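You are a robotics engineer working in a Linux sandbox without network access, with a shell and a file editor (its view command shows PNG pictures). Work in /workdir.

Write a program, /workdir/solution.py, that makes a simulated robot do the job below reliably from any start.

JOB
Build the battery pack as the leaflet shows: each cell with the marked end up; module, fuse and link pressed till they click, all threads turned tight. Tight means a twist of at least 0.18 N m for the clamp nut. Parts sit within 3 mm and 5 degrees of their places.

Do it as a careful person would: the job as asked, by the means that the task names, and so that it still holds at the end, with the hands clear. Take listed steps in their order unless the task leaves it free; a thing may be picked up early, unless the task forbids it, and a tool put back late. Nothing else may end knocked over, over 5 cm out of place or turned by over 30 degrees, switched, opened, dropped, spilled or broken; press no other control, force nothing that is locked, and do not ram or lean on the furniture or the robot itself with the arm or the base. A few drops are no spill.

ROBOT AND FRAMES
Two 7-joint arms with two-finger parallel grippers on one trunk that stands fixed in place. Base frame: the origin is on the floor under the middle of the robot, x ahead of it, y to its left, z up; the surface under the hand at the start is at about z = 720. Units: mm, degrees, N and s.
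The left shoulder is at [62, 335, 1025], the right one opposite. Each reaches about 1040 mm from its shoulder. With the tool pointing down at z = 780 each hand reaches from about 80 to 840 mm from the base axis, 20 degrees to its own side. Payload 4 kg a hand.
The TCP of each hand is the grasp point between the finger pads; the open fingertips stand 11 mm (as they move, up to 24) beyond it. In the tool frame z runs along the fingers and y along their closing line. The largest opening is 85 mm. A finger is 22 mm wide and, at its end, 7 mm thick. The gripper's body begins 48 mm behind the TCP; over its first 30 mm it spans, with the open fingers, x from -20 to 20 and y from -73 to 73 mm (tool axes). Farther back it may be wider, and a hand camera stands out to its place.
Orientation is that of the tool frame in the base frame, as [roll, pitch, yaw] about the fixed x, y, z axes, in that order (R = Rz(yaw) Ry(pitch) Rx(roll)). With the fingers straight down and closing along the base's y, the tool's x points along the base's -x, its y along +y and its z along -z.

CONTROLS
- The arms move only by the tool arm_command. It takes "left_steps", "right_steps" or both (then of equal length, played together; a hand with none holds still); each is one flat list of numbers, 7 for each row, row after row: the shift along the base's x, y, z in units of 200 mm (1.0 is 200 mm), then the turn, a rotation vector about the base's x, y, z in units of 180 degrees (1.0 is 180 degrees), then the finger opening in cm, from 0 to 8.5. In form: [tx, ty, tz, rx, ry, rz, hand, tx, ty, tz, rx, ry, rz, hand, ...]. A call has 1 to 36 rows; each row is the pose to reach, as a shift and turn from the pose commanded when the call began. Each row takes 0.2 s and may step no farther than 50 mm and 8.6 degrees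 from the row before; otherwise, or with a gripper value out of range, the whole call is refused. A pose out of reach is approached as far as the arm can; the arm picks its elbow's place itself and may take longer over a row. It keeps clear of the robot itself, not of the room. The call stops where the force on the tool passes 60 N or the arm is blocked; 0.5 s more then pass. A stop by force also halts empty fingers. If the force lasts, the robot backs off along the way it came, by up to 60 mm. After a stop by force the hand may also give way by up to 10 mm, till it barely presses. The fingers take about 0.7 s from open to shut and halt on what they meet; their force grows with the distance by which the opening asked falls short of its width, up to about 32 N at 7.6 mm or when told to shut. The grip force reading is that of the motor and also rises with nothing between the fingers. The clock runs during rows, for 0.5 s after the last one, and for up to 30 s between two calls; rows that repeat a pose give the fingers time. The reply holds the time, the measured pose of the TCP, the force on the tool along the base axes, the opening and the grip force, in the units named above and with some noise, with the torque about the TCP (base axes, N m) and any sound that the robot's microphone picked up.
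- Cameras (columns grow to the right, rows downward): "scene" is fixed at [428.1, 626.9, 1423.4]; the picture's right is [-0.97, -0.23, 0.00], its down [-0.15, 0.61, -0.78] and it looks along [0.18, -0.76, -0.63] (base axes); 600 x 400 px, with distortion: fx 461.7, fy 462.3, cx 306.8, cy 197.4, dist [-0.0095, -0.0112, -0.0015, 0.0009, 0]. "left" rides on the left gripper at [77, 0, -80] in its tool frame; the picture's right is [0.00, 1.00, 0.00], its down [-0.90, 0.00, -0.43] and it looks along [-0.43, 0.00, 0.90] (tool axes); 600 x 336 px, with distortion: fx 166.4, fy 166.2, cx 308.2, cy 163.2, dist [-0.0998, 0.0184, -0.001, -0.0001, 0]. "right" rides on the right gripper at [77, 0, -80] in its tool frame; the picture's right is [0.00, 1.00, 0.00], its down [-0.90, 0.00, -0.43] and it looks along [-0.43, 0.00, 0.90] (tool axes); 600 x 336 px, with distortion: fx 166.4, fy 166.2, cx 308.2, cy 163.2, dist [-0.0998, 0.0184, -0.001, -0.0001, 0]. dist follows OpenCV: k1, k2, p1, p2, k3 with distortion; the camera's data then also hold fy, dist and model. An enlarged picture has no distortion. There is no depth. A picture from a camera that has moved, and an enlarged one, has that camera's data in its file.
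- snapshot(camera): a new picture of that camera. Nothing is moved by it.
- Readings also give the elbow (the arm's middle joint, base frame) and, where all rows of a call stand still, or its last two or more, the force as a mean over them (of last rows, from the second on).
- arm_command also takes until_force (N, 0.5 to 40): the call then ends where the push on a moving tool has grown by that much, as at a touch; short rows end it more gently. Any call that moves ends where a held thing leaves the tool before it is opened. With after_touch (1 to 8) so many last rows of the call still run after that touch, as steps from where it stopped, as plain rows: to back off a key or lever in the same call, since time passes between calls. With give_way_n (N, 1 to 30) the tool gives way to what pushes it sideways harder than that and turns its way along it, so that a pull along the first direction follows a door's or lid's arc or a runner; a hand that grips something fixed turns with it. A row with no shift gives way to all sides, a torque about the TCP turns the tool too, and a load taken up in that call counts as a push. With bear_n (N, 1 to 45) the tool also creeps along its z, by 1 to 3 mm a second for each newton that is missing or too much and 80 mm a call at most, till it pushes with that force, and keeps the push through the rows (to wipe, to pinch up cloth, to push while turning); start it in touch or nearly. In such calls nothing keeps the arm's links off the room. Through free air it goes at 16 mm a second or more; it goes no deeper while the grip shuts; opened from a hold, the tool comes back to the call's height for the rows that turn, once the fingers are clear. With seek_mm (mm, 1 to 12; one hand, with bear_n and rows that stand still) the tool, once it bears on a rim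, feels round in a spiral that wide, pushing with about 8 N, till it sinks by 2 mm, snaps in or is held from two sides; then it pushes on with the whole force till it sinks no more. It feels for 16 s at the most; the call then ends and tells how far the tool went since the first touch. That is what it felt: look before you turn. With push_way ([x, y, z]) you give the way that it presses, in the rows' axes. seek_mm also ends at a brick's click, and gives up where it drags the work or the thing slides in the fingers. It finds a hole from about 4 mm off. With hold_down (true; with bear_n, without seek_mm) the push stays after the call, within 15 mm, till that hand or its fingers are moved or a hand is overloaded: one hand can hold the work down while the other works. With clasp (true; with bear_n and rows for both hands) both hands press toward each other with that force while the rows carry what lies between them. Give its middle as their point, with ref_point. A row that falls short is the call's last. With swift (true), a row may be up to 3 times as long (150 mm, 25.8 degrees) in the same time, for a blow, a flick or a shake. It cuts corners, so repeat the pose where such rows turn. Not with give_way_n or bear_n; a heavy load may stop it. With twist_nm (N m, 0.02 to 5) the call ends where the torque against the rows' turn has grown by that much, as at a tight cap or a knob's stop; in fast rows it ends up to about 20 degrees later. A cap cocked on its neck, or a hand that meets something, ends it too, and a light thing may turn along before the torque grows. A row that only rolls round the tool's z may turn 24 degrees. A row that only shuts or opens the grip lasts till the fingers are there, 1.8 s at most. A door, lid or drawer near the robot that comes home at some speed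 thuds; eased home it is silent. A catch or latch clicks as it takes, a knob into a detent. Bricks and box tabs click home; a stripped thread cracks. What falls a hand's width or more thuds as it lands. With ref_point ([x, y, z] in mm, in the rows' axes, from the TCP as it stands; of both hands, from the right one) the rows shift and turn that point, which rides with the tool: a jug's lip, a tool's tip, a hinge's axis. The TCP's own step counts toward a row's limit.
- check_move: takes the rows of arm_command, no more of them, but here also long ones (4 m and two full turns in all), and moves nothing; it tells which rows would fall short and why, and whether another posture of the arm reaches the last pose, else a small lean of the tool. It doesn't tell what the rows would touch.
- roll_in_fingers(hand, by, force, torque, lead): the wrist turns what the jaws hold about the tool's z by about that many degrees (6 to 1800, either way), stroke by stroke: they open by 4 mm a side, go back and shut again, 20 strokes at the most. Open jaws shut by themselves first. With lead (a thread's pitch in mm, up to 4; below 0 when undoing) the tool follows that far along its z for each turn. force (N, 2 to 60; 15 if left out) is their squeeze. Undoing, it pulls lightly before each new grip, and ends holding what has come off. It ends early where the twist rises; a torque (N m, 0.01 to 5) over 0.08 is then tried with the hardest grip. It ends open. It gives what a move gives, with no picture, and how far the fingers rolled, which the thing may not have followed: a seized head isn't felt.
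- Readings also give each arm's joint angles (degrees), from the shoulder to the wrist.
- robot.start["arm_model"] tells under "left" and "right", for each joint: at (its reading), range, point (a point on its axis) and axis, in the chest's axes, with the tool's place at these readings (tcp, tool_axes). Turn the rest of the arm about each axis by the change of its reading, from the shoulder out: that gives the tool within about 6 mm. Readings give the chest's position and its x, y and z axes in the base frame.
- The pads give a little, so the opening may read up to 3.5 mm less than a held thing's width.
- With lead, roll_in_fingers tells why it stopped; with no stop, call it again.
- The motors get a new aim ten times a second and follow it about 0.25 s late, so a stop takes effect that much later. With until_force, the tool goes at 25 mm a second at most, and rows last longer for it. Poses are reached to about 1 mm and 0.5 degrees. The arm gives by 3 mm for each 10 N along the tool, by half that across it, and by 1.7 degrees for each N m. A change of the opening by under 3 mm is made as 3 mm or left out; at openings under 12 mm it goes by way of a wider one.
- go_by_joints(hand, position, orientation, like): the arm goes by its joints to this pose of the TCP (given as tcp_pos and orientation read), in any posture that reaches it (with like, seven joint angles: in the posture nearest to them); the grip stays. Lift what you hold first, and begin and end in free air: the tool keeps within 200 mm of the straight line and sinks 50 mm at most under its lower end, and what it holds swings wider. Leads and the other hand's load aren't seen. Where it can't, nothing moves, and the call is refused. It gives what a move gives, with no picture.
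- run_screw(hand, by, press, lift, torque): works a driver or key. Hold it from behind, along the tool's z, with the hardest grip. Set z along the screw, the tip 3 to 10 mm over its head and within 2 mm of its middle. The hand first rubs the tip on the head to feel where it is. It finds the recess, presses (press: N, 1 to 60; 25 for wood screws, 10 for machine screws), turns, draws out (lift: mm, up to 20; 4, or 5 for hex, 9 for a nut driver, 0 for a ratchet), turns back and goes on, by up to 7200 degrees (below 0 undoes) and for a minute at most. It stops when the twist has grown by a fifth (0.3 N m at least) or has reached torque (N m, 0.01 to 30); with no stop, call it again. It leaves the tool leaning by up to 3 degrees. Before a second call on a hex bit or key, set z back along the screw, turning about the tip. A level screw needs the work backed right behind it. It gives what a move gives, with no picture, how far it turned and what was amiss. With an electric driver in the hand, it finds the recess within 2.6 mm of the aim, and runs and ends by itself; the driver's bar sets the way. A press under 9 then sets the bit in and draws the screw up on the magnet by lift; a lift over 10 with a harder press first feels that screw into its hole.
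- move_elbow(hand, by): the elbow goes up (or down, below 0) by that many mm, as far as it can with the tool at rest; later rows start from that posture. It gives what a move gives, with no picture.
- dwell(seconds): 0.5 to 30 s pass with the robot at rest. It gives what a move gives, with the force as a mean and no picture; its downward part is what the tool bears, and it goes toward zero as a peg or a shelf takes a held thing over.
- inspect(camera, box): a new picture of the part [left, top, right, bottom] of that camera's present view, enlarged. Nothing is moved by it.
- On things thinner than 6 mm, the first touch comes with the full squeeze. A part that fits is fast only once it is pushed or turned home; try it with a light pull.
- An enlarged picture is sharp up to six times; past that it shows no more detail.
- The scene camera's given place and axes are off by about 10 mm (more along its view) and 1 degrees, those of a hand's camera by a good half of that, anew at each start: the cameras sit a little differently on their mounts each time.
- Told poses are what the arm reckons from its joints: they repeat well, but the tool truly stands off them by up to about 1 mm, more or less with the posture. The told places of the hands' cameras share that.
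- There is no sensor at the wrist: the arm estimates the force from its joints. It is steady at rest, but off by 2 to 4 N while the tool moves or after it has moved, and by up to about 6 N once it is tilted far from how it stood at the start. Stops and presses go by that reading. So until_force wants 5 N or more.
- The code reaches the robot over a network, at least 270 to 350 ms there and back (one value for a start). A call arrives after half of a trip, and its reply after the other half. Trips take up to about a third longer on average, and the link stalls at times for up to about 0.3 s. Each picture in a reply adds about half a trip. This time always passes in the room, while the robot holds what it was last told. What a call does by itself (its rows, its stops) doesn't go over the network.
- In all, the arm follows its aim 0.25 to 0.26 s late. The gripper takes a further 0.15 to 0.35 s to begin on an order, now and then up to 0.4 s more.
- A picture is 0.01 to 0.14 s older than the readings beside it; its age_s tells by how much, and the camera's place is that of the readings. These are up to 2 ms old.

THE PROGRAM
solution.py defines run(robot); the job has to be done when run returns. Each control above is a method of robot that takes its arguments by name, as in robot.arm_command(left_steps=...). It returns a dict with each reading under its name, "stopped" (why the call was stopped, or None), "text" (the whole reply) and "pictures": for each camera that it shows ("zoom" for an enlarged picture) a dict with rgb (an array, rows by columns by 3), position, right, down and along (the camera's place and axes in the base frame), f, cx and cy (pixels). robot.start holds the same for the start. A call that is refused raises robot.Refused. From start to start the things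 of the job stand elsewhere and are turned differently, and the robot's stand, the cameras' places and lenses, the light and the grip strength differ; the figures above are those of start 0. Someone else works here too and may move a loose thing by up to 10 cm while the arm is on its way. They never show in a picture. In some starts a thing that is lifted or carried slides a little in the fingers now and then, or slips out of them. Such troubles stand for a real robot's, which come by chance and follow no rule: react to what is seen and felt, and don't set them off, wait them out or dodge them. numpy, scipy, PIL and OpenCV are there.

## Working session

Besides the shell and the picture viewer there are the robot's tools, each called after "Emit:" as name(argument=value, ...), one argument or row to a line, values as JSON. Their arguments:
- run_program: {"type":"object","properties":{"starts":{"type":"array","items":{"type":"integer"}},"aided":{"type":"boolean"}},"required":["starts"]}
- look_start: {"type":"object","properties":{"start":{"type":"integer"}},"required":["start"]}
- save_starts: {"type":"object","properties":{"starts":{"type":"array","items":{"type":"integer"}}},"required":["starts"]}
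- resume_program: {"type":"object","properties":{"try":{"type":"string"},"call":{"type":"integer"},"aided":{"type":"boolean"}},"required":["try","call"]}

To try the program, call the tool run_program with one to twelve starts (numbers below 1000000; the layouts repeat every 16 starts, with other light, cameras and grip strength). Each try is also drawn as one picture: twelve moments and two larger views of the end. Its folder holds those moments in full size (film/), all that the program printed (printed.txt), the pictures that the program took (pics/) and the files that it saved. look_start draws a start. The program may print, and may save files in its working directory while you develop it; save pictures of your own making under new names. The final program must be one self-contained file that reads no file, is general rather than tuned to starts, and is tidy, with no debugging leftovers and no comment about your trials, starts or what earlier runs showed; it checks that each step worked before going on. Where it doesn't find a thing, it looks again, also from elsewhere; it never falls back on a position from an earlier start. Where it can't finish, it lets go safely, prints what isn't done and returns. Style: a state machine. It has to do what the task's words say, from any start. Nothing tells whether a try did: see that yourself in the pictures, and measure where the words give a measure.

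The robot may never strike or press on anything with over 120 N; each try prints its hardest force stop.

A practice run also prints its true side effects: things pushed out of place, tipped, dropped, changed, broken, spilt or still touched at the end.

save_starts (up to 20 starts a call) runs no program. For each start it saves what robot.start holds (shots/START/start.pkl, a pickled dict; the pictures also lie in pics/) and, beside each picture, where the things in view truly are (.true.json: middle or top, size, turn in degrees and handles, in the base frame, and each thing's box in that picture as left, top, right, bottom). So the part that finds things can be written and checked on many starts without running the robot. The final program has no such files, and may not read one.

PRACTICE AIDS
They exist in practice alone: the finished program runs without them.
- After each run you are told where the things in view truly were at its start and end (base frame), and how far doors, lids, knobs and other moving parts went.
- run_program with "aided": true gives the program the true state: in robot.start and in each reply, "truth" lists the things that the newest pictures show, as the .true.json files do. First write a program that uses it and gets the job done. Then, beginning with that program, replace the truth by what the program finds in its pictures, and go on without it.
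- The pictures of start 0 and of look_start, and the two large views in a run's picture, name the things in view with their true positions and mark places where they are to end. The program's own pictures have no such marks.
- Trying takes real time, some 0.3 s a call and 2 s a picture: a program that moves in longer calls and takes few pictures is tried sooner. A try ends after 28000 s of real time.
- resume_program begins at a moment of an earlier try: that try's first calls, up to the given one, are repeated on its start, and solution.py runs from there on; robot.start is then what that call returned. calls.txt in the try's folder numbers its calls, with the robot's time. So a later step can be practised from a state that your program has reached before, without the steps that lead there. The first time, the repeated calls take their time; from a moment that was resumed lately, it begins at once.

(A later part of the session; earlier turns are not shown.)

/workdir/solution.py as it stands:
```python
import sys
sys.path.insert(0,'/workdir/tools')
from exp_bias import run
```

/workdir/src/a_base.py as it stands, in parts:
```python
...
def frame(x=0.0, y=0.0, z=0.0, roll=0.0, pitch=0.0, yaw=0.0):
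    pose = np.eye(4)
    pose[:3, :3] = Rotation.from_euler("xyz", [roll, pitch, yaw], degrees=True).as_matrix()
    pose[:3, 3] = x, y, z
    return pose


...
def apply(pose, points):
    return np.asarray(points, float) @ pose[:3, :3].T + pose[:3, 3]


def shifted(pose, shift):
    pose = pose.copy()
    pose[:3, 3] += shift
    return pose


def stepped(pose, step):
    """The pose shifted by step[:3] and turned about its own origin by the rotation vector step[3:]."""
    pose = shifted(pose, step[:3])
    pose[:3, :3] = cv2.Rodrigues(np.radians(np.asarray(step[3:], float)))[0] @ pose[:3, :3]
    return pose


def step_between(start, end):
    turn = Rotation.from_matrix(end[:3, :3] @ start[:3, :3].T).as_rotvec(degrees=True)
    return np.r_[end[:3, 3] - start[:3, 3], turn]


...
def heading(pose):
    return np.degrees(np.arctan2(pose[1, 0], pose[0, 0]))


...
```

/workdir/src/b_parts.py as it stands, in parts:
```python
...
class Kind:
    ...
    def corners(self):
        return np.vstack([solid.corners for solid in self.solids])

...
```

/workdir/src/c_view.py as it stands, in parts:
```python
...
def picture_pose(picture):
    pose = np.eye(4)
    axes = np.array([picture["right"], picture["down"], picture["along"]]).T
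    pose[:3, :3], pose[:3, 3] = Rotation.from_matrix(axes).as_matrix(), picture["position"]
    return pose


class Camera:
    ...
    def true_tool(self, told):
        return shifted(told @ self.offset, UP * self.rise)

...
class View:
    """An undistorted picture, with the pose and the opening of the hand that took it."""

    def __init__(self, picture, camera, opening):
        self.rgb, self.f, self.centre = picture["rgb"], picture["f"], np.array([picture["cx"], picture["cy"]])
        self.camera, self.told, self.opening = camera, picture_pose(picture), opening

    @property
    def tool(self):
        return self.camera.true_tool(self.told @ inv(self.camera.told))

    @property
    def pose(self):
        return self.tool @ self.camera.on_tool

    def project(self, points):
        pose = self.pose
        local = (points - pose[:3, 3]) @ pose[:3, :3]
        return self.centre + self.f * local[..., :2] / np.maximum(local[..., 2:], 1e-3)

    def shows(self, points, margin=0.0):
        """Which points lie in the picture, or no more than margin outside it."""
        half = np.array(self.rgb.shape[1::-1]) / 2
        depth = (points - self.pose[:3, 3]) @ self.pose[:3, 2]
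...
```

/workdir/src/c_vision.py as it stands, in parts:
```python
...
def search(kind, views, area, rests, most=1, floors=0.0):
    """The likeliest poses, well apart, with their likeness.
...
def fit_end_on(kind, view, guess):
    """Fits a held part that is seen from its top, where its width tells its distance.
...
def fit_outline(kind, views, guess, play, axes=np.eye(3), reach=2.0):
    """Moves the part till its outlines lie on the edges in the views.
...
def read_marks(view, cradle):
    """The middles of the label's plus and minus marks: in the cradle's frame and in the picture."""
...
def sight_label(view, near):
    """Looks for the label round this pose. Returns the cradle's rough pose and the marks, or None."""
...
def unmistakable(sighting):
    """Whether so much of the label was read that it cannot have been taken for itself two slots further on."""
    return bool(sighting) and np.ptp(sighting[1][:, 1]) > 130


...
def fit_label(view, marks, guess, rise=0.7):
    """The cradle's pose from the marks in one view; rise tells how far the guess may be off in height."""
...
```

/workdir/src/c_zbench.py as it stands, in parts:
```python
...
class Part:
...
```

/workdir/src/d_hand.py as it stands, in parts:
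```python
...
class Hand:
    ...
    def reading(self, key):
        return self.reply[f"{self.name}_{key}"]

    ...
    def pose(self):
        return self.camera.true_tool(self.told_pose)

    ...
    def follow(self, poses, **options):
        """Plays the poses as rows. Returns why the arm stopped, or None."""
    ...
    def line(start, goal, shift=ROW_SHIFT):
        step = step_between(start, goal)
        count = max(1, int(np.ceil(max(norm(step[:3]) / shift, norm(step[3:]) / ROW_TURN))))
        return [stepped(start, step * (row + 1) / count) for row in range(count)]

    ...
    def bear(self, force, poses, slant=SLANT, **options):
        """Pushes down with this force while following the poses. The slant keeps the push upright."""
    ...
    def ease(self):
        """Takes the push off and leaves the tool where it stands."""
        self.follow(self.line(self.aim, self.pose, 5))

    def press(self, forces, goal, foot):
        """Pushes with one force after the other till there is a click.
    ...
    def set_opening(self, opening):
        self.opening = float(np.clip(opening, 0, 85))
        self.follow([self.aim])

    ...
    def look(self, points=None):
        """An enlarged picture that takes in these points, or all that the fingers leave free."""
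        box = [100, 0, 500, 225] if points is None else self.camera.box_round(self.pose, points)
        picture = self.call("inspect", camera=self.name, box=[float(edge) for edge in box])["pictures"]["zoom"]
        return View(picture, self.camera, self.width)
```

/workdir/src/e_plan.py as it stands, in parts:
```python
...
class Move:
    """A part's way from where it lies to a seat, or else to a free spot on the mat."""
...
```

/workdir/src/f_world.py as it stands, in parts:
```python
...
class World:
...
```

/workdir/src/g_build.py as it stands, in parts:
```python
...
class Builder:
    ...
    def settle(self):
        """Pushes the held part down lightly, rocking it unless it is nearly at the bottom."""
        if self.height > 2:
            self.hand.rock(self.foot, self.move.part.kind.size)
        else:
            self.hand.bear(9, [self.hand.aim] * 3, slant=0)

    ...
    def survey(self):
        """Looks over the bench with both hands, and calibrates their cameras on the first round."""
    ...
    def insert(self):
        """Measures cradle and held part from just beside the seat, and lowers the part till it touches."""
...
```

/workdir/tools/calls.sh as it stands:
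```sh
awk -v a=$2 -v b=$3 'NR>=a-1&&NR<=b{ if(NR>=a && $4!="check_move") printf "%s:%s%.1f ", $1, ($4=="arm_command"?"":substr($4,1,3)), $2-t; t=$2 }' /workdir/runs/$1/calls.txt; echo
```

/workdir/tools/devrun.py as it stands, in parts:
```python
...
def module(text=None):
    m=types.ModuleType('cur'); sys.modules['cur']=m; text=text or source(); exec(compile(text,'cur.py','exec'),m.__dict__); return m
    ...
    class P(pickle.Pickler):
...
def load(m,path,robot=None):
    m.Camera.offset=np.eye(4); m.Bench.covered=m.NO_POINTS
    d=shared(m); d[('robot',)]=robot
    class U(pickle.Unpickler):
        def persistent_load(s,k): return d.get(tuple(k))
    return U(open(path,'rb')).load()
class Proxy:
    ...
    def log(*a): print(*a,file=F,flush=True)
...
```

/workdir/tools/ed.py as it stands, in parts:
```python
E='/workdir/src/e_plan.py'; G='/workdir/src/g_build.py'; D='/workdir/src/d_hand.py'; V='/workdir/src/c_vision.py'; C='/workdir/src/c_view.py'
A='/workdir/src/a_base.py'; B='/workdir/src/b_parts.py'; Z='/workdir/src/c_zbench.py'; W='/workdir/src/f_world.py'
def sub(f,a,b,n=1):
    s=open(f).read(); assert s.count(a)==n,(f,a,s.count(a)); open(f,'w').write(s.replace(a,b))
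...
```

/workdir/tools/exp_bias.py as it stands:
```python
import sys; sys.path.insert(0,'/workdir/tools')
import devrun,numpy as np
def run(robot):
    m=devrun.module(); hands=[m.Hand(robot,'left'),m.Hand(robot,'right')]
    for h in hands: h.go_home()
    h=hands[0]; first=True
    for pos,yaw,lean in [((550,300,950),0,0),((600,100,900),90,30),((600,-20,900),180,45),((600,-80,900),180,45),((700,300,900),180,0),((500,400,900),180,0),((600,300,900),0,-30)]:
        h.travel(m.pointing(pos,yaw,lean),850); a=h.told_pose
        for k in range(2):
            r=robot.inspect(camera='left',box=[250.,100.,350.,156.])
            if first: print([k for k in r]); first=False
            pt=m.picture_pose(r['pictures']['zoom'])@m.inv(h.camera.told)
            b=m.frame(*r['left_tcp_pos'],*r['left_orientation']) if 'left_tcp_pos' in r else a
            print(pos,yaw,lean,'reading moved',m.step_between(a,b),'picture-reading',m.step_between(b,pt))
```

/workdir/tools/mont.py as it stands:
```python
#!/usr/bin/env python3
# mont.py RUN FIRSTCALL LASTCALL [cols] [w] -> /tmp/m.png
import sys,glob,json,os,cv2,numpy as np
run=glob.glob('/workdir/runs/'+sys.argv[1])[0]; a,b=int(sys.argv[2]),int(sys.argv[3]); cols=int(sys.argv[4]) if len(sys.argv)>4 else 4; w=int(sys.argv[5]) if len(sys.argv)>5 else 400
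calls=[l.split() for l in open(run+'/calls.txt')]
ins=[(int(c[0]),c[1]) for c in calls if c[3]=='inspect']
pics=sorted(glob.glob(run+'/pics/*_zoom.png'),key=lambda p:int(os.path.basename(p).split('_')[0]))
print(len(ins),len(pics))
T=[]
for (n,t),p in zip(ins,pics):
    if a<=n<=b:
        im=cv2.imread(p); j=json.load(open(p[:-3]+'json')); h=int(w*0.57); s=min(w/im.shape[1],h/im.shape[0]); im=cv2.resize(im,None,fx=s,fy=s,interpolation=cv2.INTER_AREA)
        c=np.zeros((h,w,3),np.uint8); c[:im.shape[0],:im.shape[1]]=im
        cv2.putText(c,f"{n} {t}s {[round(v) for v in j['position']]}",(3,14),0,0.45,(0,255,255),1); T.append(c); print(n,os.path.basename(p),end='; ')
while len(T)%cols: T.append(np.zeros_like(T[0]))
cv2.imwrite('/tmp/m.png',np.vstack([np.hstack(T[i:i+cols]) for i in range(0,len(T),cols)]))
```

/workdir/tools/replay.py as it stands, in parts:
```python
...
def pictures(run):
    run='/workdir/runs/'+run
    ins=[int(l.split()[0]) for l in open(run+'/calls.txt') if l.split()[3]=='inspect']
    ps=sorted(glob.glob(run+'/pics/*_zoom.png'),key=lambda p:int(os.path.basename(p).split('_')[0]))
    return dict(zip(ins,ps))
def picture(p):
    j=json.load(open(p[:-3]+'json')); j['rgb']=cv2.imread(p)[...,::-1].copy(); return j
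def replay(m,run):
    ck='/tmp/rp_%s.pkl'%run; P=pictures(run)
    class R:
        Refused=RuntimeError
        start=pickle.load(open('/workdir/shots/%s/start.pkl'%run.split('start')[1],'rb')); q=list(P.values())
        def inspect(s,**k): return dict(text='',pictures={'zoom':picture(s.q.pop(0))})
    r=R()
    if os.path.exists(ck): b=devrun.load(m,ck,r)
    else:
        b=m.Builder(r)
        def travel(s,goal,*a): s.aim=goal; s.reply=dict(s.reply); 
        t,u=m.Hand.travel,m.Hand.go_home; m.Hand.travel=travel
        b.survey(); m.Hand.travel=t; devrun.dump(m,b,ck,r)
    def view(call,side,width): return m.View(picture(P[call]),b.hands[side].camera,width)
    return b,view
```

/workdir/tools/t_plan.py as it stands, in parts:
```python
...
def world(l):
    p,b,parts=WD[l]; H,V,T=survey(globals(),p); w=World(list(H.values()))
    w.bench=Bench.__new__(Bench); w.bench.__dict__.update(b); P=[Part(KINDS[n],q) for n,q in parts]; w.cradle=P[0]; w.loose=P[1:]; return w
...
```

```bash
cd /workdir && PYTHONPATH=tools python3 - <<'P'
from ed import *
sub(V if 'c_view' in V else 'src/c_view.py','''    """An undistorted picture, with the pose and the opening of the hand that took it."""

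    def __init__(self, picture, camera, opening):
        self.rgb, self.f, self.centre = picture["rgb"], picture["f"], np.array([picture["cx"], picture["cy"]])
        self.camera, self.told, self.opening = camera, picture_pose(picture), opening

    @property
    def tool(self):
        return self.camera.true_tool(self.told @ inv(self.camera.told))
''','''    """An undistorted picture, with the pose and the opening of the hand that took it.

    The hand is steered by the readings of its place, so these also place the picture, which only gives the axes.
    """

    def __init__(self, picture, camera, place, opening):
        self.rgb, self.f, self.centre = picture["rgb"], picture["f"], np.array([picture["cx"], picture["cy"]])
        self.camera, self.opening = camera, opening
        self.told = picture_pose(picture) @ inv(camera.told)
        self.told[:3, 3] = place

    @property
    def tool(self):
        return self.camera.true_tool(self.told)
''')
sub('src/d_hand.py','return View(picture, self.camera, self.width)','return View(picture, self.camera, self.reading("tcp_pos"), self.width)')
P
grep -n "\.told\b" src/*.py; cat tools/ed.py | head -20
cat > /tmp/t5.py <<'P'
import sys,glob,re,os,pickle; sys.path.insert(0,'/workdir/tools')
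import devrun,numpy as np
from replay import pictures,picture
m=devrun.module(); mode=sys.argv[1]
for s in map(int,sys.argv[2:]):
    run=f'055_start{s}'; P={}; PIC=pictures(run)
    for l in open(f'/workdir/runs/{run}/log.txt'):
        k=re.match(r'\s+#(\d+) t\d+ (\w) .*?p\[(.*?)\]',l)
        if k: P[int(k[1])]=(k[2],np.array(k[3].split(),float))
    ck=min(int(os.path.basename(f)[:-4]) for f in glob.glob(f'/workdir/runs/{run}/ck/*.pkl'))
    old,_=devrun.load(m,f'/workdir/runs/{run}/ck/{ck}.pkl')
    def place(n,cam,pic):
        if mode=='old': return (m.picture_pose(pic)@m.inv(cam.told))[:3,3]
        return P[max(k for k in P if k<n)][1]
    q=list(PIC)
    for h in old.hands:
        c=h.camera; print(s,h.name,'was offset',c.offset[:3,3],'rise %.2f'%c.rise); c.correction=np.eye(4); c.offset=np.eye(4); c.rise=0; h.calibrated=False; c.gain=np.ones(3)
    def look(h,points=None):
        n=q.pop(0); pic=picture(PIC[n]); return m.View(pic,h.camera,place(n,h.camera,pic),85.)
    m.Hand.look=look; m.Hand.travel=lambda *a:None; m.World.take_stock=lambda *a:None
    old.surveys=0; old.world.cradle=None; old.survey()
    for h in old.hands: print(s,h.name,'now offset',h.camera.offset[:3,3],'rise %.2f'%h.camera.rise)
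    E={'l':[],'r':[]}
    for f in glob.glob(f'/workdir/runs/{run}/fits/*_[pe]*.pkl'):
        if 'label' in f: continue
        n=int(os.path.basename(f).split('_')[0]); d=devrun.load(m,f)
        if len(d['views'])!=1 or not d['truth'] or d['kind'].long or n not in PIC: continue
        hn=P[max(k for k in P if k<n)][0]; h=old.hands[hn=='r']; pic=picture(PIC[n]); v=m.View(pic,h.camera,place(n,h.camera,pic),d['views'][0]['opening']); k=d['kind']
        if d['who']=='confirm': p=m.fit_outline(k,[v],d['r'][0],d['play'])[0]
        else: p=m.fit_end_on(k,v,d['r'][0])[0]
        cen=lambda p:m.apply(p,(k.corners.min(0)+k.corners.max(0))/2)-d['truth']['centre']
        if np.linalg.norm(cen(d['r'][0])[:2])<5: E[hn].append(np.r_[cen(d['r'][0])[:2],cen(p)[:2]])
    for hn,e in E.items():
        e=np.array(e)
        if len(e): print(s,hn,len(e),'mean old/new',e.mean(0),'sd',e.std(0))
P
(python3 /tmp/t5.py new 772 766 > /tmp/o1.txt 2>&1 &  python3 /tmp/t5.py new 773 775 > /tmp/o2.txt 2>&1; wait); cat /tmp/o1.txt /tmp/o2.txt
```

```text
src/c_view.py:22:        self.told = inv(tool) @ picture_pose(picture)
src/c_view.py:33:        return self.told @ self.correction
src/c_view.py:55:        self.told = picture_pose(picture) @ inv(camera.told)
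src/c_view.py:56:        self.told[:3, 3] = place
src/c_view.py:60:        return self.camera.true_tool(self.told)
E='/workdir/src/e_plan.py'; G='/workdir/src/g_build.py'; D='/workdir/src/d_hand.py'; V='/workdir/src/c_vision.py'; C='/workdir/src/c_view.py'
A='/workdir/src/a_base.py'; B='/workdir/src/b_parts.py'; Z='/workdir/src/c_zbench.py'; W='/workdir/src/f_world.py'
def sub(f,a,b,n=1):
    s=open(f).read(); assert s.count(a)==n,(f,a,s.count(a)); open(f,'w').write(s.replace(a,b))
def between(f,a,b,new):
    s=open(f).read(); i=s.index(a); j=s.index(b,i+1); open(f,'w').write(s[:i]+new+s[j:])
772 left was offset [-1.4   0.48 -0.75] rise -0.43
772 right was offset [-0.57 -0.13  0.06] rise 0.31
772 left now offset [-0.36  0.02 -0.22] rise 0.05
772 right now offset [-0.24 -0.06 -0.35] rise 0.07
772 l 15 mean old/new [2.24 1.82 0.46 1.1 ] sd [0.92 0.52 0.6  0.32]
772 r 6 mean old/new [ 0.55  0.47 -0.34  0.36] sd [0.23 0.32 0.35 0.49]
766 left was offset [-0.66 -1.1  -0.53] rise -0.38
766 right was offset [ 0.17 -0.46 -0.44] rise 0.31
766 left now offset [-0.3  -0.06 -0.09] rise 0.01
766 right now offset [ 0.13  0.01 -0.45] rise -0.03
766 l 15 mean old/new [ 0.24 -1.26  0.08 -0.25] sd [0.31 0.54 0.27 0.5 ]
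766 r 5 mean old/new [0.56 0.21 0.58 0.37] sd [0.15 0.45 0.13 0.47]
773 left was offset [-1.32 -0.73 -0.59] rise -0.43
773 right was offset [-0.48 -0.02  0.37] rise 0.14
773 left now offset [-0.18 -0.   -0.25] rise -0.04
773 right now offset [-0.14  0.3   0.23] rise -0.12
773 l 9 mean old/new [ 1.76 -0.84  0.36 -0.44] sd [0.42 0.86 0.31 0.58]
773 r 11 mean old/new [ 1.65 -0.51  1.41 -0.29] sd [0.33 0.48 0.58 0.54]
775 left was offset [ 0.04 -1.38 -0.77] rise -0.34
775 right was offset [ 0.49 -0.05  0.33] rise 0.12
775 left now offset [-0.16  0.07 -0.6 ] rise 0.09
775 right now offset [ 0.    0.24 -0.08] rise -0.04
775 l 10 mean old/new [ 0.05 -1.5   0.21 -0.37] sd [0.86 0.4  0.7  0.49]
775 r 9 mean old/new [ 0.19 -0.12  0.61  0.31] sd [0.49 0.54 0.46 0.49]
```

```bash
cd /workdir && tools/calls.sh 056_start804 385 490; tools/mont.py 056_start804 385 487 4 360
```

```text
385:5.8 386:ins0.4 388:5.9 389:ins0.4 391:5.8 392:ins0.6 394:5.9 395:ins0.4 397:5.8 398:ins0.5 400:6.4 401:ins0.4 403:2.1 404:1.4 405:3.1 406:2.0 407:3.7 408:1.4 409:2.6 411:2.3 412:ins0.3 414:8.7 415:3.3 416:ins0.4 417:1.3 418:2.9 419:1.7 420:2.1 422:5.9 423:ins0.5 424:ins0.7 426:5.4 427:1.1 428:1.9 429:2.1 430:1.5 431:1.3 432:rol71.7 433:rol52.0 434:1.5 435:2.6 436:ins0.3 438:3.5 439:ins0.4 440:1.3 441:2.9 442:1.7 443:2.1 445:4.1 446:ins0.3 447:2.0 448:2.9 449:1.5 450:2.5 452:8.1 453:1.7 455:4.8 456:ins0.4 457:1.4 458:3.0 459:1.7 460:2.1 462:4.3 463:ins0.4 464:ins0.8 466:2.4 467:1.1 468:1.9 469:2.1 470:4.6 471:1.1 472:rol38.8 473:1.7 474:2.5 475:ins0.3 477:7.3 478:ins0.4 480:5.8 481:ins0.5 482:1.3 483:1.1 484:1.1 485:1.9 486:1.3 487:1.0 488:go_7.2 489:go_2.9 
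437 437
386 434_zoom.png; 389 438_zoom.png; 392 441_zoom.png; 395 444_zoom.png; 398 447_zoom.png; 401 450_zoom.png; 412 462_zoom.png; 416 466_zoom.png; 423 473_zoom.png; 424 474_zoom.png; 436 489_zoom.png; 439 492_zoom.png; 446 499_zoom.png; 456 509_zoom.png; 463 517_zoom.png; 464 518_zoom.png; 475 530_zoom.png; 478 533_zoom.png; 481 536_zoom.png; 
```

View /tmp/m.png

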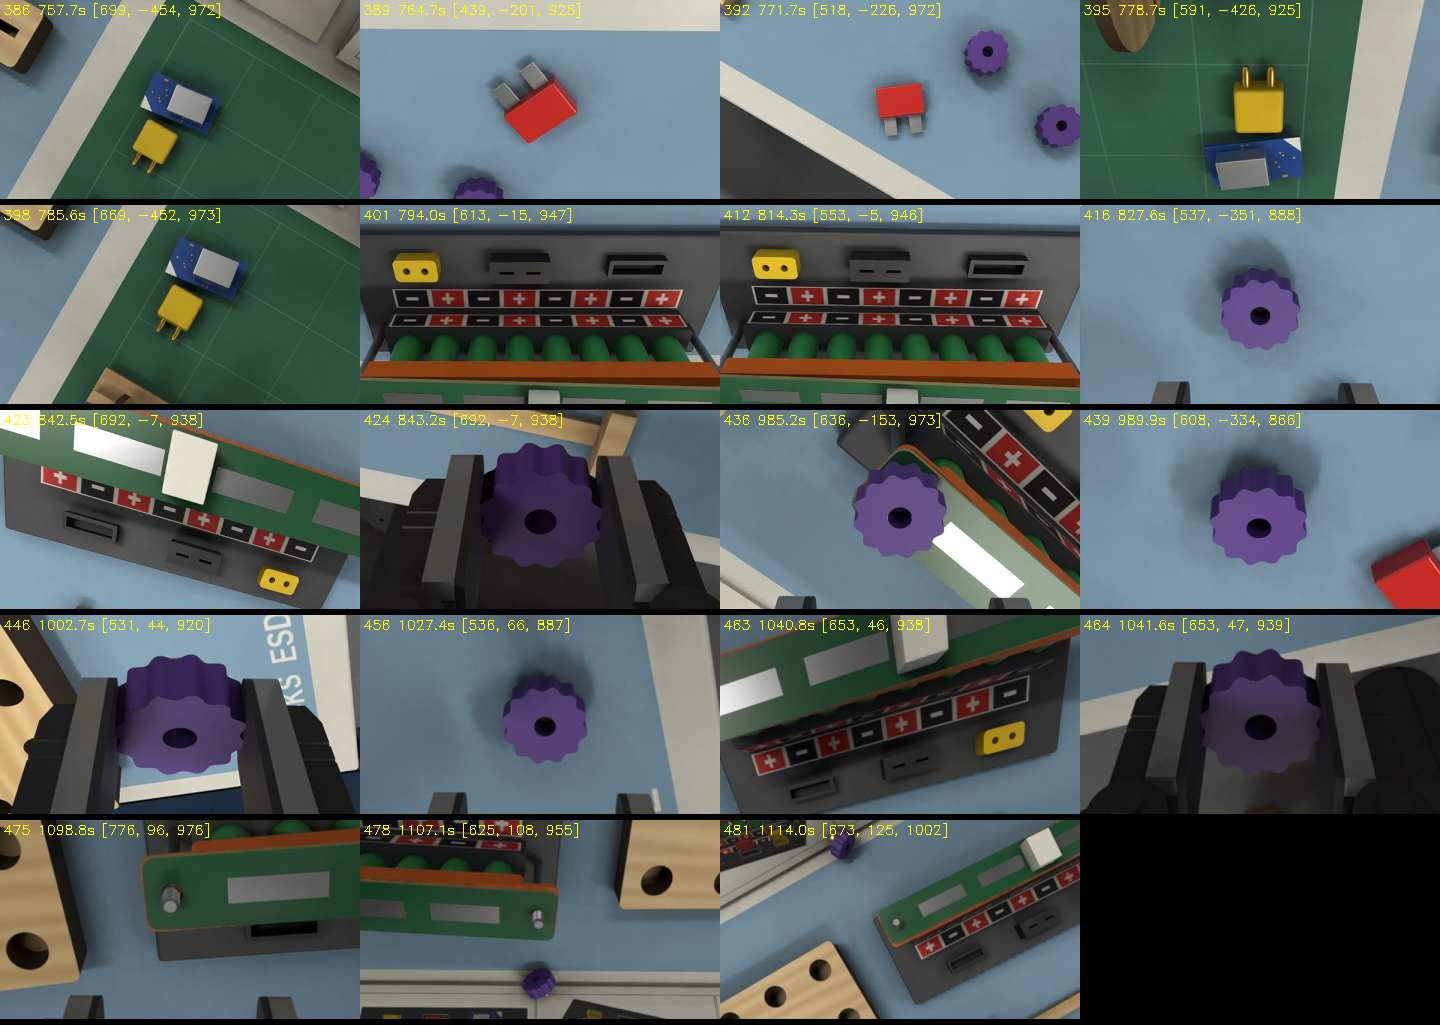

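```bash
cd /workdir && python3 - <<'P'
s=open('tools/replay.py').read()
s=s.replace("        def travel(s,goal,*a): s.aim=goal; s.reply=dict(s.reply); \n","        def travel(s,goal,*a): s.aim=goal\n        def look(h,points=None):\n            p=picture(r.q.pop(0)); return m.View(p,h.camera,(m.picture_pose(p)@m.inv(h.camera.told))[:3,3],85.)\n        lk=m.Hand.look; m.Hand.look=look\n")
s=s.replace("m.Hand.travel=t;","m.Hand.travel=t; m.Hand.look=lk;")
s=s.replace("    def view(call,side,width): return m.View(picture(P[call]),b.hands[side].camera,width)","    def view(call,side,width):\n        p,c=picture(P[call]),b.hands[side].camera\n        return m.View(p,c,(m.picture_pose(p)@m.inv(c.told))[:3,3],width)")
open('tools/replay.py','w').write(s)
P
cat > /tmp/t6.py <<'P'
import sys; sys.path.insert(0,'/workdir/tools')
from replay import *
m=devrun.module(); b,view=replay(m,'056_start802')
v=view(573,0,0)
for x in (610,630,650):
    near=m.frame(x,-10,732); s=m.sight_label(v,near)
    if m.unmistakable(s): cr=m.fit_label(v,s[1],near); print(len(s[1]),cr[:3,3],m.heading(cr)); break
home=cr@m.frame(-25,60,9.5); vs=[view(585,0,85),view(588,0,85)]
for v in vs:
    mk=m.read_marks(v,cr); print('marks',len(mk), m.step_between(cr,m.fit_label(v,mk,cr)) if len(mk)>2 else '')
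p,share=m.fit_outline(m.MODULE,vs,m.shifted(home,m.UP*2),[3,3,5,8,8,4],reach=4); print(m.step_between(home,p),share)
P
python3 /tmp/t6.py & 
python3 - <<'P'
import re,glob
for f in sorted(glob.glob('/workdir/runs/05[1-5]_*/log.txt')):
    cur=None; L=open(f).read().split('\n')
    for i,l in enumerate(L):
        k=re.match(r'FETCH #\d+ t\d+ (.*?)>(.*?) \[.*\] (\S+) (\S+)$',l.strip())
        if k: cur=(k[2],k[4].split(':')[0])
        if l.startswith('PRESS #') and cur:
            j=i+1; hs=[]; snap=False
            while j<len(L) and L[j].startswith(' '):
                S=re.search(r"bear_n': (\d+).*S\[(.*?)\]",L[j]); snap|='snap' in L[j] or 'click' in L[j]
                if S: hs.append(S[2].split()[2])
                j+=1
            if not snap and hs:
                nxt=[x.split()[0] for x in L[j:] if x and not x.startswith(' ')][:5]
                print(f.split('/')[3],cur,hs,nxt)
P
wait
```

```text
051_start480 ('fuse', 'l+45/174') ['3.5', '3.3'] ['RELEASE', 'CHOOSE', 'PRESS_HOME', 'CHOOSE', 'EXAMINE']
051_start481 ('fuse', 'r+45/179') ['6.', '5.3'] ['RELEASE', 'CHOOSE', 'PRESS_HOME', 'CHOOSE', 'FETCH']
051_start481 ('link', 'r-55/0') ['0.8', '0.7'] ['RELEASE', 'CHOOSE', 'PRESS_HOME', 'CHOOSE', 'FINISH']
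051_start484 ('fuse', 'r+45/176') ['5.8', '5.2'] ['RELEASE', 'CHOOSE', 'PRESS_HOME', 'CHOOSE', 'EXAMINE']
051_start489 ('fuse', 'r+45/173') ['5.3', '4.8'] ['RELEASE', 'CHOOSE', 'PRESS_HOME', 'CHOOSE', 'FETCH']
054_start544 ('fuse', 'l+45/175') ['2.4', '2.3'] ['RELEASE', 'CHECK_SEAT', 'PRINT', 'RECOVER', 'UNFOLD']
054_start544 ('fuse', 'l+45/175') ['1.7', '1.6'] ['RELEASE', 'CHECK_SEAT', 'PRINT', 'RECOVER', 'UNFOLD']
054_start544 ('fuse', 'l+45/175') ['2.8', '2.7'] ['RELEASE', 'CHECK_SEAT', 'CHOOSE', 'DRAG', 'PRINT']
054_start546 ('link', 'l+45/179') ['1.9', '1.8'] ['PRINT', 'RECOVER', 'INSERT', 'WORK_IN', 'PRESS']
054_start546 ('link', 'l+45/179') ['0.3', '0.2'] ['PRINT', 'RECOVER', 'SET_DOWN', 'RECOVER', 'UNFOLD']
054_start546 ('link', 'l-55/-1') ['0.', '0.1'] ['RELEASE', 'CHOOSE', 'PRESS_HOME', 'CHOOSE', 'FINISH']
054_start548 ('link', 'l+45/177') ['-0.9', '-1.'] ['PRINT', 'RECOVER', 'INSERT', 'WORK_IN', 'PRESS']
054_start548 ('link', 'l+45/177') ['-0.9', '-1.1'] ['PRINT', 'RECOVER', 'SET_DOWN', 'RECOVER', 'UNFOLD']
054_start548 ('link', 'l-55/-3') ['0.4', '0.3'] ['RELEASE', 'CHOOSE', 'PRESS_HOME', 'CHOOSE', 'FINISH']
054_start549 ('fuse', 'l+45/178') ['4.3', '4.1'] ['RELEASE', 'CHOOSE', 'PRESS_HOME', 'CHOOSE', 'FETCH']
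054_start549 ('link', 'l+45/178') ['5.3', '5.2'] ['RELEASE', 'CHOOSE', 'PRESS_HOME', 'PRINT', 'RECOVER']
054_start551 ('fuse', 'r+45/176') ['4.8', '2.'] ['RELEASE', 'CHOOSE', 'PRESS_HOME', 'CHOOSE', 'FETCH']
054_start555 ('fuse', 'l+45/177') ['1.3', '-1.1'] ['RELEASE', 'CHOOSE', 'PRESS_HOME', 'CHOOSE', 'EXAMINE']
054_start555 ('link', 'l+45/178') ['-0.2', '-0.3'] ['PRINT', 'RECOVER', 'INSERT', 'WORK_IN', 'PRESS']
054_start556 ('fuse', 'r-45/0') ['-0.4', '-0.5'] ['PRINT', 'RECOVER', 'INSERT', 'WORK_IN', 'PRESS']
054_start556 ('fuse', 'r-45/0') ['0.8', '0.7'] ['RELEASE', 'CHECK_SEAT', 'PRINT', 'RECOVER', 'UNFOLD']
054_start557 ('fuse', 'r+45/-179') ['6.2', '5.7'] ['RELEASE', 'CHOOSE', 'PRESS_HOME', 'CHOOSE', 'FETCH']
054_start557 ('link', 'r+45/-179') ['1.3', '1.1'] ['RELEASE', 'CHOOSE', 'PRESS_HOME', 'CHOOSE', 'FINISH']
054_start559 ('fuse', 'r-45/-1') ['4.9', '4.5'] ['RELEASE', 'CHOOSE', 'PRESS_HOME', 'CHOOSE', 'FETCH']
054_start762 ('fuse', 'r+45/179') ['7.6', '6.7'] ['RELEASE', 'CHOOSE', 'PRESS_HOME', 'CHECK_SEAT', 'CHOOSE']
055_start765 ('link', 'r+45/178') ['1.7', '1.6'] ['RELEASE', 'CHOOSE', 'PRESS_HOME', 'CHOOSE', 'FINISH']
055_start766 ('fuse', 'l+45/179') ['2.2', '1.3'] ['RELEASE', 'CHOOSE', 'PRESS_HOME', 'CHOOSE', 'EXAMINE']
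055_start766 ('link', 'l+45/179') ['1.', '0.9'] ['RELEASE', 'CHOOSE', 'PRESS_HOME', 'CHOOSE', 'FINISH']
055_start767 ('fuse', 'r-45/0') ['11.6', '11.5'] ['PRINT', 'RECOVER', 'INSERT', 'WORK_IN', 'PRESS']
055_start767 ('fuse', 'r-45/0') ['1.4', '1.1'] ['PRINT', 'RECOVER', 'SET_DOWN', 'RECOVER', 'UNFOLD']
055_start767 ('fuse', 'r+45/-179') ['4.3', '4.1'] ['RELEASE', 'CHOOSE', 'PRESS_HOME', 'CHOOSE', 'EXAMINE']
055_start768 ('link', 'l+45/173') ['1.9', '1.7'] ['RELEASE', 'CHOOSE', 'PRESS_HOME', 'CHOOSE', 'FINISH']
055_start769 ('fuse', 'r+45/-177') ['5.4', '4.4'] ['RELEASE', 'CHOOSE', 'PRESS_HOME', 'CHOOSE', 'FETCH']
055_start770 ('link', 'l+45/-179') ['-1.', '-1.3'] ['RELEASE', 'CHECK_SEAT', 'CHOOSE', 'FETCH', 'INSERT']
055_start770 ('link', 'l+55/-179') ['1.4', '1.5'] ['RELEASE', 'CHOOSE', 'PRESS_HOME', 'PRINT', 'RECOVER']
055_start771 ('link', 'l+45/174') ['2.8', '2.6'] ['RELEASE', 'CHOOSE', 'PRESS_HOME', 'CHOOSE', 'FINISH']
055_start772 ('fuse', 'l+45/179') ['3.7', '2.7'] ['RELEASE', 'CHOOSE', 'PRESS_HOME', 'CHOOSE', 'EXAMINE']
055_start772 ('link', 'l+45/179') ['1.2', '1.'] ['RELEASE', 'CHOOSE', 'PRESS_HOME', 'CHOOSE', 'FINISH']
055_start773 ('fuse', 'l+45/176') ['1.3', '1.'] ['RELEASE', 'CHOOSE', 'PRESS_HOME', 'CHOOSE', 'FETCH']
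055_start773 ('link', 'l+45/176') ['-0.1', '-0.2'] ['RELEASE', 'CHOOSE', 'PRESS_HOME', 'CHOOSE', 'FINISH']
055_start774 ('fuse', 'r+45/179') ['4.4', '4.1'] ['RELEASE', 'CHOOSE', 'PRESS_HOME', 'CHOOSE', 'FETCH']
055_start775 ('link', 'l+45/176') ['1.3', '1.3'] ['RELEASE', 'CHOOSE', 'PRESS_HOME', 'CHOOSE', 'FINISH']
16 [657.81  -5.88 731.95] 1.1205691657366168
marks 9 [0.03 0.03 0.2  0.   0.   0.01]
marks 4 [-0.18 -0.03 -0.24  0.    0.   -0.06]
[-1.01  0.05  4.76 10.28 -5.75  0.31] 0.9013605442176871
```

```bash
cd /workdir && cat > tools/exp_stuck.py <<'P'
import sys; sys.path.insert(0,'/workdir/tools')
import devrun,numpy as np
def run(robot):
    m=devrun.module(); b=devrun.load(m,'/tmp/rp_056_start802.pkl',robot)
    for h in b.hands: h.reply=robot.start; h.aim=h.pose; h.opening=85
    h=b.hands[1]; h.opening=0; b.hand=h
    def show(t):
        T=[(x['name'].split()[-1],x['centre'],x['tilt']) for x in robot.inspect(camera='right',box=[100.,0.,500.,225.]).get('truth',[]) if x['name'].split()[-1] in('module','cradle')]
        print(t,'z%.1f'%h.pose[2,3],'e',m.step_between(h.aim,h.pose),'F',h.reading('force'),'T',h.reading('wrist_torque'),h.clicked,T)
    show('start'); start=h.aim
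    for z in (3,6,10,14):
        h.follow(h.line(h.aim,m.shifted(start,m.UP*z),3)); show('up%d'%z)
    h.follow(h.line(h.aim,start,3)); show('back')
    cr=m.frame(657.8,-5.9,732,yaw=1.1); home=cr@m.frame(-25,60,9.5); part=m.stepped(home,np.array([-1,0,4.76,10.3,-5.75,0.3]))
    b.world.cradle.pose=cr; b.held=m.inv(h.pose)@part; seat=b.world.seats[-3]
    print('tool in part',m.step_between(np.eye(4),m.inv(b.held)))
    b.move=m.Move(m.Part(m.MODULE,part),None,None,0,seat,seat.pose)
    turn=m.step_between(h.pose,b.goal)*[0,0,0,1,1,1]; foot=b.foot
    h.bear(8,[m.stepped(foot,turn*s)@m.inv(foot)@h.aim for s in np.linspace(0,1,12)],slant=0); show('straight')
    b.settle(); show('rock'); h.ease()
    for f in (12,17,22,27,32):
        h.press((f,),b.goal,b.foot); show('press%d'%f)
    h.set_opening(32); show('open'); start=h.aim
    for z in (3,6,10,14):
        h.follow(h.line(h.aim,m.shifted(start,m.UP*z),3)); show('free%d'%z)
P
printf "import sys\nsys.path.insert(0,'/workdir/tools')\nfrom exp_stuck import run\n" > solution.py; tools/calls.sh 056_start802 590 600
```

```text
590:5.0 592:6.1 593:ins0.3 594:1.2 595:3.0 596:1.6 597:2.2 599:2.2 600:ins0.3 
```

Emit:
resume_program(
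  try="056_start802",
  call=596,
  aided=true,
)

```text
start 802: the program ran to its end; ended at 1678 s after 41 calls; force stops 0; side effects: none; picture: runs/059_start802/film.png
truly, at the start (base frame, mm): pack cradle middle [740.0, 0.0, 765.0], turned -90.0 degrees; pack cell middle [635.0, 364.0, 752.0], turned 20.0 degrees; pack cell middle [775.0, 344.0, 752.0], turned 59.0 degrees; pack cell middle [561.0, 203.0, 752.0], turned 141.0 degrees; pack cell middle [715.0, 273.0, 758.0], turned -90.0 degrees; pack cell middle [603.0, 262.0, 752.0], turned -129.0 degrees; pack cell middle [715.0, 227.0, 758.0], turned -90.0 degrees; pack cell middle [568.0, 160.0, 752.0], turned 141.0 degrees; pack cell middle [773.0, 165.0, 752.0], turned -95.0 degrees; cell clamp middle [650.0, -5.0, 726.0], turned -95.0 degrees; contact strip middle [547.0, 7.0, 738.0], turned -86.0 degrees; clamp nut middle [626.0, -210.0, 727.0], turned -107.0 degrees; clamp nut middle [533.0, -215.0, 727.0], turned 153.0 degrees; guard module middle [628.0, -338.0, 729.0], turned -96.0 degrees; pack fuse middle [702.0, -377.0, 724.0], turned -12.0 degrees; arming link middle [765.0, -219.0, 726.0], turned 128.0 degrees
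truly, at the end (base frame, mm): pack cradle middle [658.0, -4.0, 765.0], turned -88.0 degrees; pack cell middle [680.0, -63.0, 764.0], turned -66.0 degrees; pack cell middle [679.0, -39.0, 764.0], turned -6.0 degrees; pack cell middle [677.0, 33.0, 764.0], turned -138.0 degrees; pack cell middle [676.0, 57.0, 764.0], turned 140.0 degrees; pack cell middle [679.0, -15.0, 764.0], turned -48.0 degrees; pack cell middle [678.0, 9.0, 764.0], turned -114.0 degrees; pack cell middle [675.0, 81.0, 764.0], turned 13.0 degrees; pack cell middle [681.0, -87.0, 764.0], turned 145.0 degrees; cell clamp middle [678.0, -4.0, 793.0], turned -88.0 degrees; contact strip middle [678.0, -4.0, 805.0], turned -88.0 degrees; clamp nut middle [682.0, -110.0, 810.0], turned 52.0 degrees; clamp nut middle [674.0, 104.0, 810.0], turned -169.0 degrees; guard module middle [587.0, 50.0, 729.0], turned -96.0 degrees; pack fuse middle [702.0, -377.0, 724.0], turned -12.0 degrees; arming link middle [765.0, -219.0, 726.0], turned 128.0 degrees
29  0.24] F [-1.1, -0.7, -6.7] T [0.3, -0.09, 0.04] False [('cradle', [664.0, -5.0, 772.0], 9), ('module', [630.0, 54.0, 759.0], 12)]
back z778.9 e [ 0.1   1.    5.9  -0.01 -0.4   0.2 ] F [-4.0, -2.2, 5.8] T [0.13, -0.11, -0.09] False [('cradle', [657.0, -4.0, 765.0], 0), ('module', [630.0, 53.0, 752.0], 12)]
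tool in part [ -2.8   -5.74  34.63 178.41   1.78  23.81]
straight z779.4 e [ 0.07  0.75 -0.38 -0.03 -0.16 -0.11] F [0.0, -0.2, -0.6] T [0.21, -0.16, -0.11] False [('cradle', [658.0, -4.0, 765.0], 0), ('module', [631.0, 55.0, 750.0], 8)]
rock z778.8 e [-1.63  0.72  0.81 -0.04 -0.06  0.39] F [0.1, 1.1, 1.3] T [-0.05, -0.02, -0.21] False [('cradle', [658.0, -4.0, 765.0], 0), ('module', [629.0, 54.0, 750.0], 8)]
press12 z778.9 e [-1.4   0.1   0.3  -0.1  -0.   -0.03] F [-0.4, -0.4, 1.6] T [0.19, -0.19, -0.14] False [('cradle', [658.0, -4.0, 765.0], 0), ('module', [626.0, 55.0, 749.0], 7)]
press17 z778.8 e [-0.9   0.4  -0.   -0.08 -0.4   0.07] F [0.4, 0.0, 0.7] T [0.18, -0.1, -0.24] False [('cradle', [658.0, -4.0, 765.0], 0), ('module', [625.0, 56.0, 750.0], 6)]
press22 z778.8 e [-0.4  -0.1  -0.    0.22 -0.59  0.06] F [3.5, 0.5, 2.6] T [-0.17, 0.11, -0.3] False [('cradle', [658.0, -4.0, 765.0], 0), ('module', [625.0, 56.0, 750.0], 6)]
press27 z778.3 e [-0.41 -0.1  -0.1   0.03 -0.7  -0.  ] F [2.9, 0.8, 3.6] T [-0.1, -0.03, -0.26] False [('cradle', [658.0, -4.0, 765.0], 0), ('module', [625.0, 57.0, 749.0], 5)]
press32 z777.8 e [-0.7  -0.2   0.09  0.33 -0.88  0.39] F [0.0, 0.2, 5.1] T [-0.07, -0.35, -0.02] False [('cradle', [658.0, -4.0, 765.0], 0), ('module', [624.0, 57.0, 749.0], 3)]
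open z779.5 e [-0.81 -0.2   1.79 -0.03 -1.3   0.37] F [1.0, 1.2, -0.8] T [-0.02, -0.08, -0.02] False [('cradle', [658.0, -4.0, 765.0], 0), ('module', [587.0, 50.0, 729.0], 180)]
free3 z775.1 e [-2.4  -0.4  -5.6   0.38  0.02  0.42] F [1.2, 1.0, 0.5] T [0.01, 0.06, -0.06] False [('cradle', [658.0, -4.0, 765.0], 0), ('module', [587.0, 50.0, 729.0], 180)]
free6 z778.6 e [-2.09 -0.3  -5.1   0.38  0.12  0.42] F [1.0, 1.2, 0.6] T [-0.22, -0.04, -0.15] False [('cradle', [658.0, -4.0, 765.0], 0), ('module', [587.0, 50.0, 729.0], 180)]
free10 z782.0 e [-2.49 -0.5  -5.7   0.38  0.12  0.42] F [1.3, 1.3, 0.1] T [-0.14, 0.16, -0.22] False [('cradle', [658.0, -4.0, 765.0], 0), ('module', [587.0, 50.0, 729.0], 180)]
free14 z786.2 e [-2.39 -0.6  -5.5   0.38  0.12  0.42] F [-0.1, 1.8, -0.7] T [-0.11, -0.11, -0.25] False [('cradle', [658.0, -4.0, 765.0], 0), ('module', [587.0, 50.0, 729.0], 180)]
```

```bash
cd /workdir && head -6 runs/059_start802/printed.txt | cut -c1-260; grep -n "place, opening" src/c_view.py; cat solution.py | head -5
```

```text
start z773.0 e [0. 0. 0. 0. 0. 0.] F [0.0, -2.4, 1.3] T [0.27, -0.06, 0.02] False [('cradle', [660.0, -7.0, 765.0], 0), ('module', [631.0, 52.0, 746.0], 12)]
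up3 z773.0 e [-0.1  0.  -3.   0.   0.   0. ] F [2.0, -2.6, -2.9] T [0.27, -0.1, 0.0] False [('cradle', [660.0, -7.0, 765.0], 0), ('module', [630.0, 52.0, 746.0], 12)]
up6 z776.4 e [-1.29  1.3  -2.6  -0.09  0.4   0.26] F [0.2, 0.4, -4.1] T [-0.02, 0.3, -0.13] False [('cradle', [660.0, -5.0, 767.0], 3), ('module', [629.0, 54.0, 750.0], 12)]
up10 z780.1 e [-0.1  -0.   -2.9   0.48  0.59  0.07] F [0.7, -0.7, -7.1] T [0.46, 0.44, -0.13] False [('cradle', [661.0, -6.0, 769.0], 4), ('module', [630.0, 53.0, 753.0], 12)]
up14 z786.4 e [-0.1   0.7  -0.6   0.38  0.29  0.24] F [-1.1, -0.7, -6.7] T [0.3, -0.09, 0.04] False [('cradle', [664.0, -5.0, 772.0], 9), ('module', [630.0, 54.0, 759.0], 12)]
back z778.9 e [ 0.1   1.    5.9  -0.01 -0.4   0.2 ] F [-4.0, -2.2, 5.8] T [0.13, -0.11, -0.09] False [('cradle', [657.0, -4.0, 765.0], 0), ('module', [630.0, 53.0, 752.0], 12)]
52:    def __init__(self, picture, camera, place, opening):
import sys
sys.path.insert(0,'/workdir/tools')
from exp_stuck import run
```

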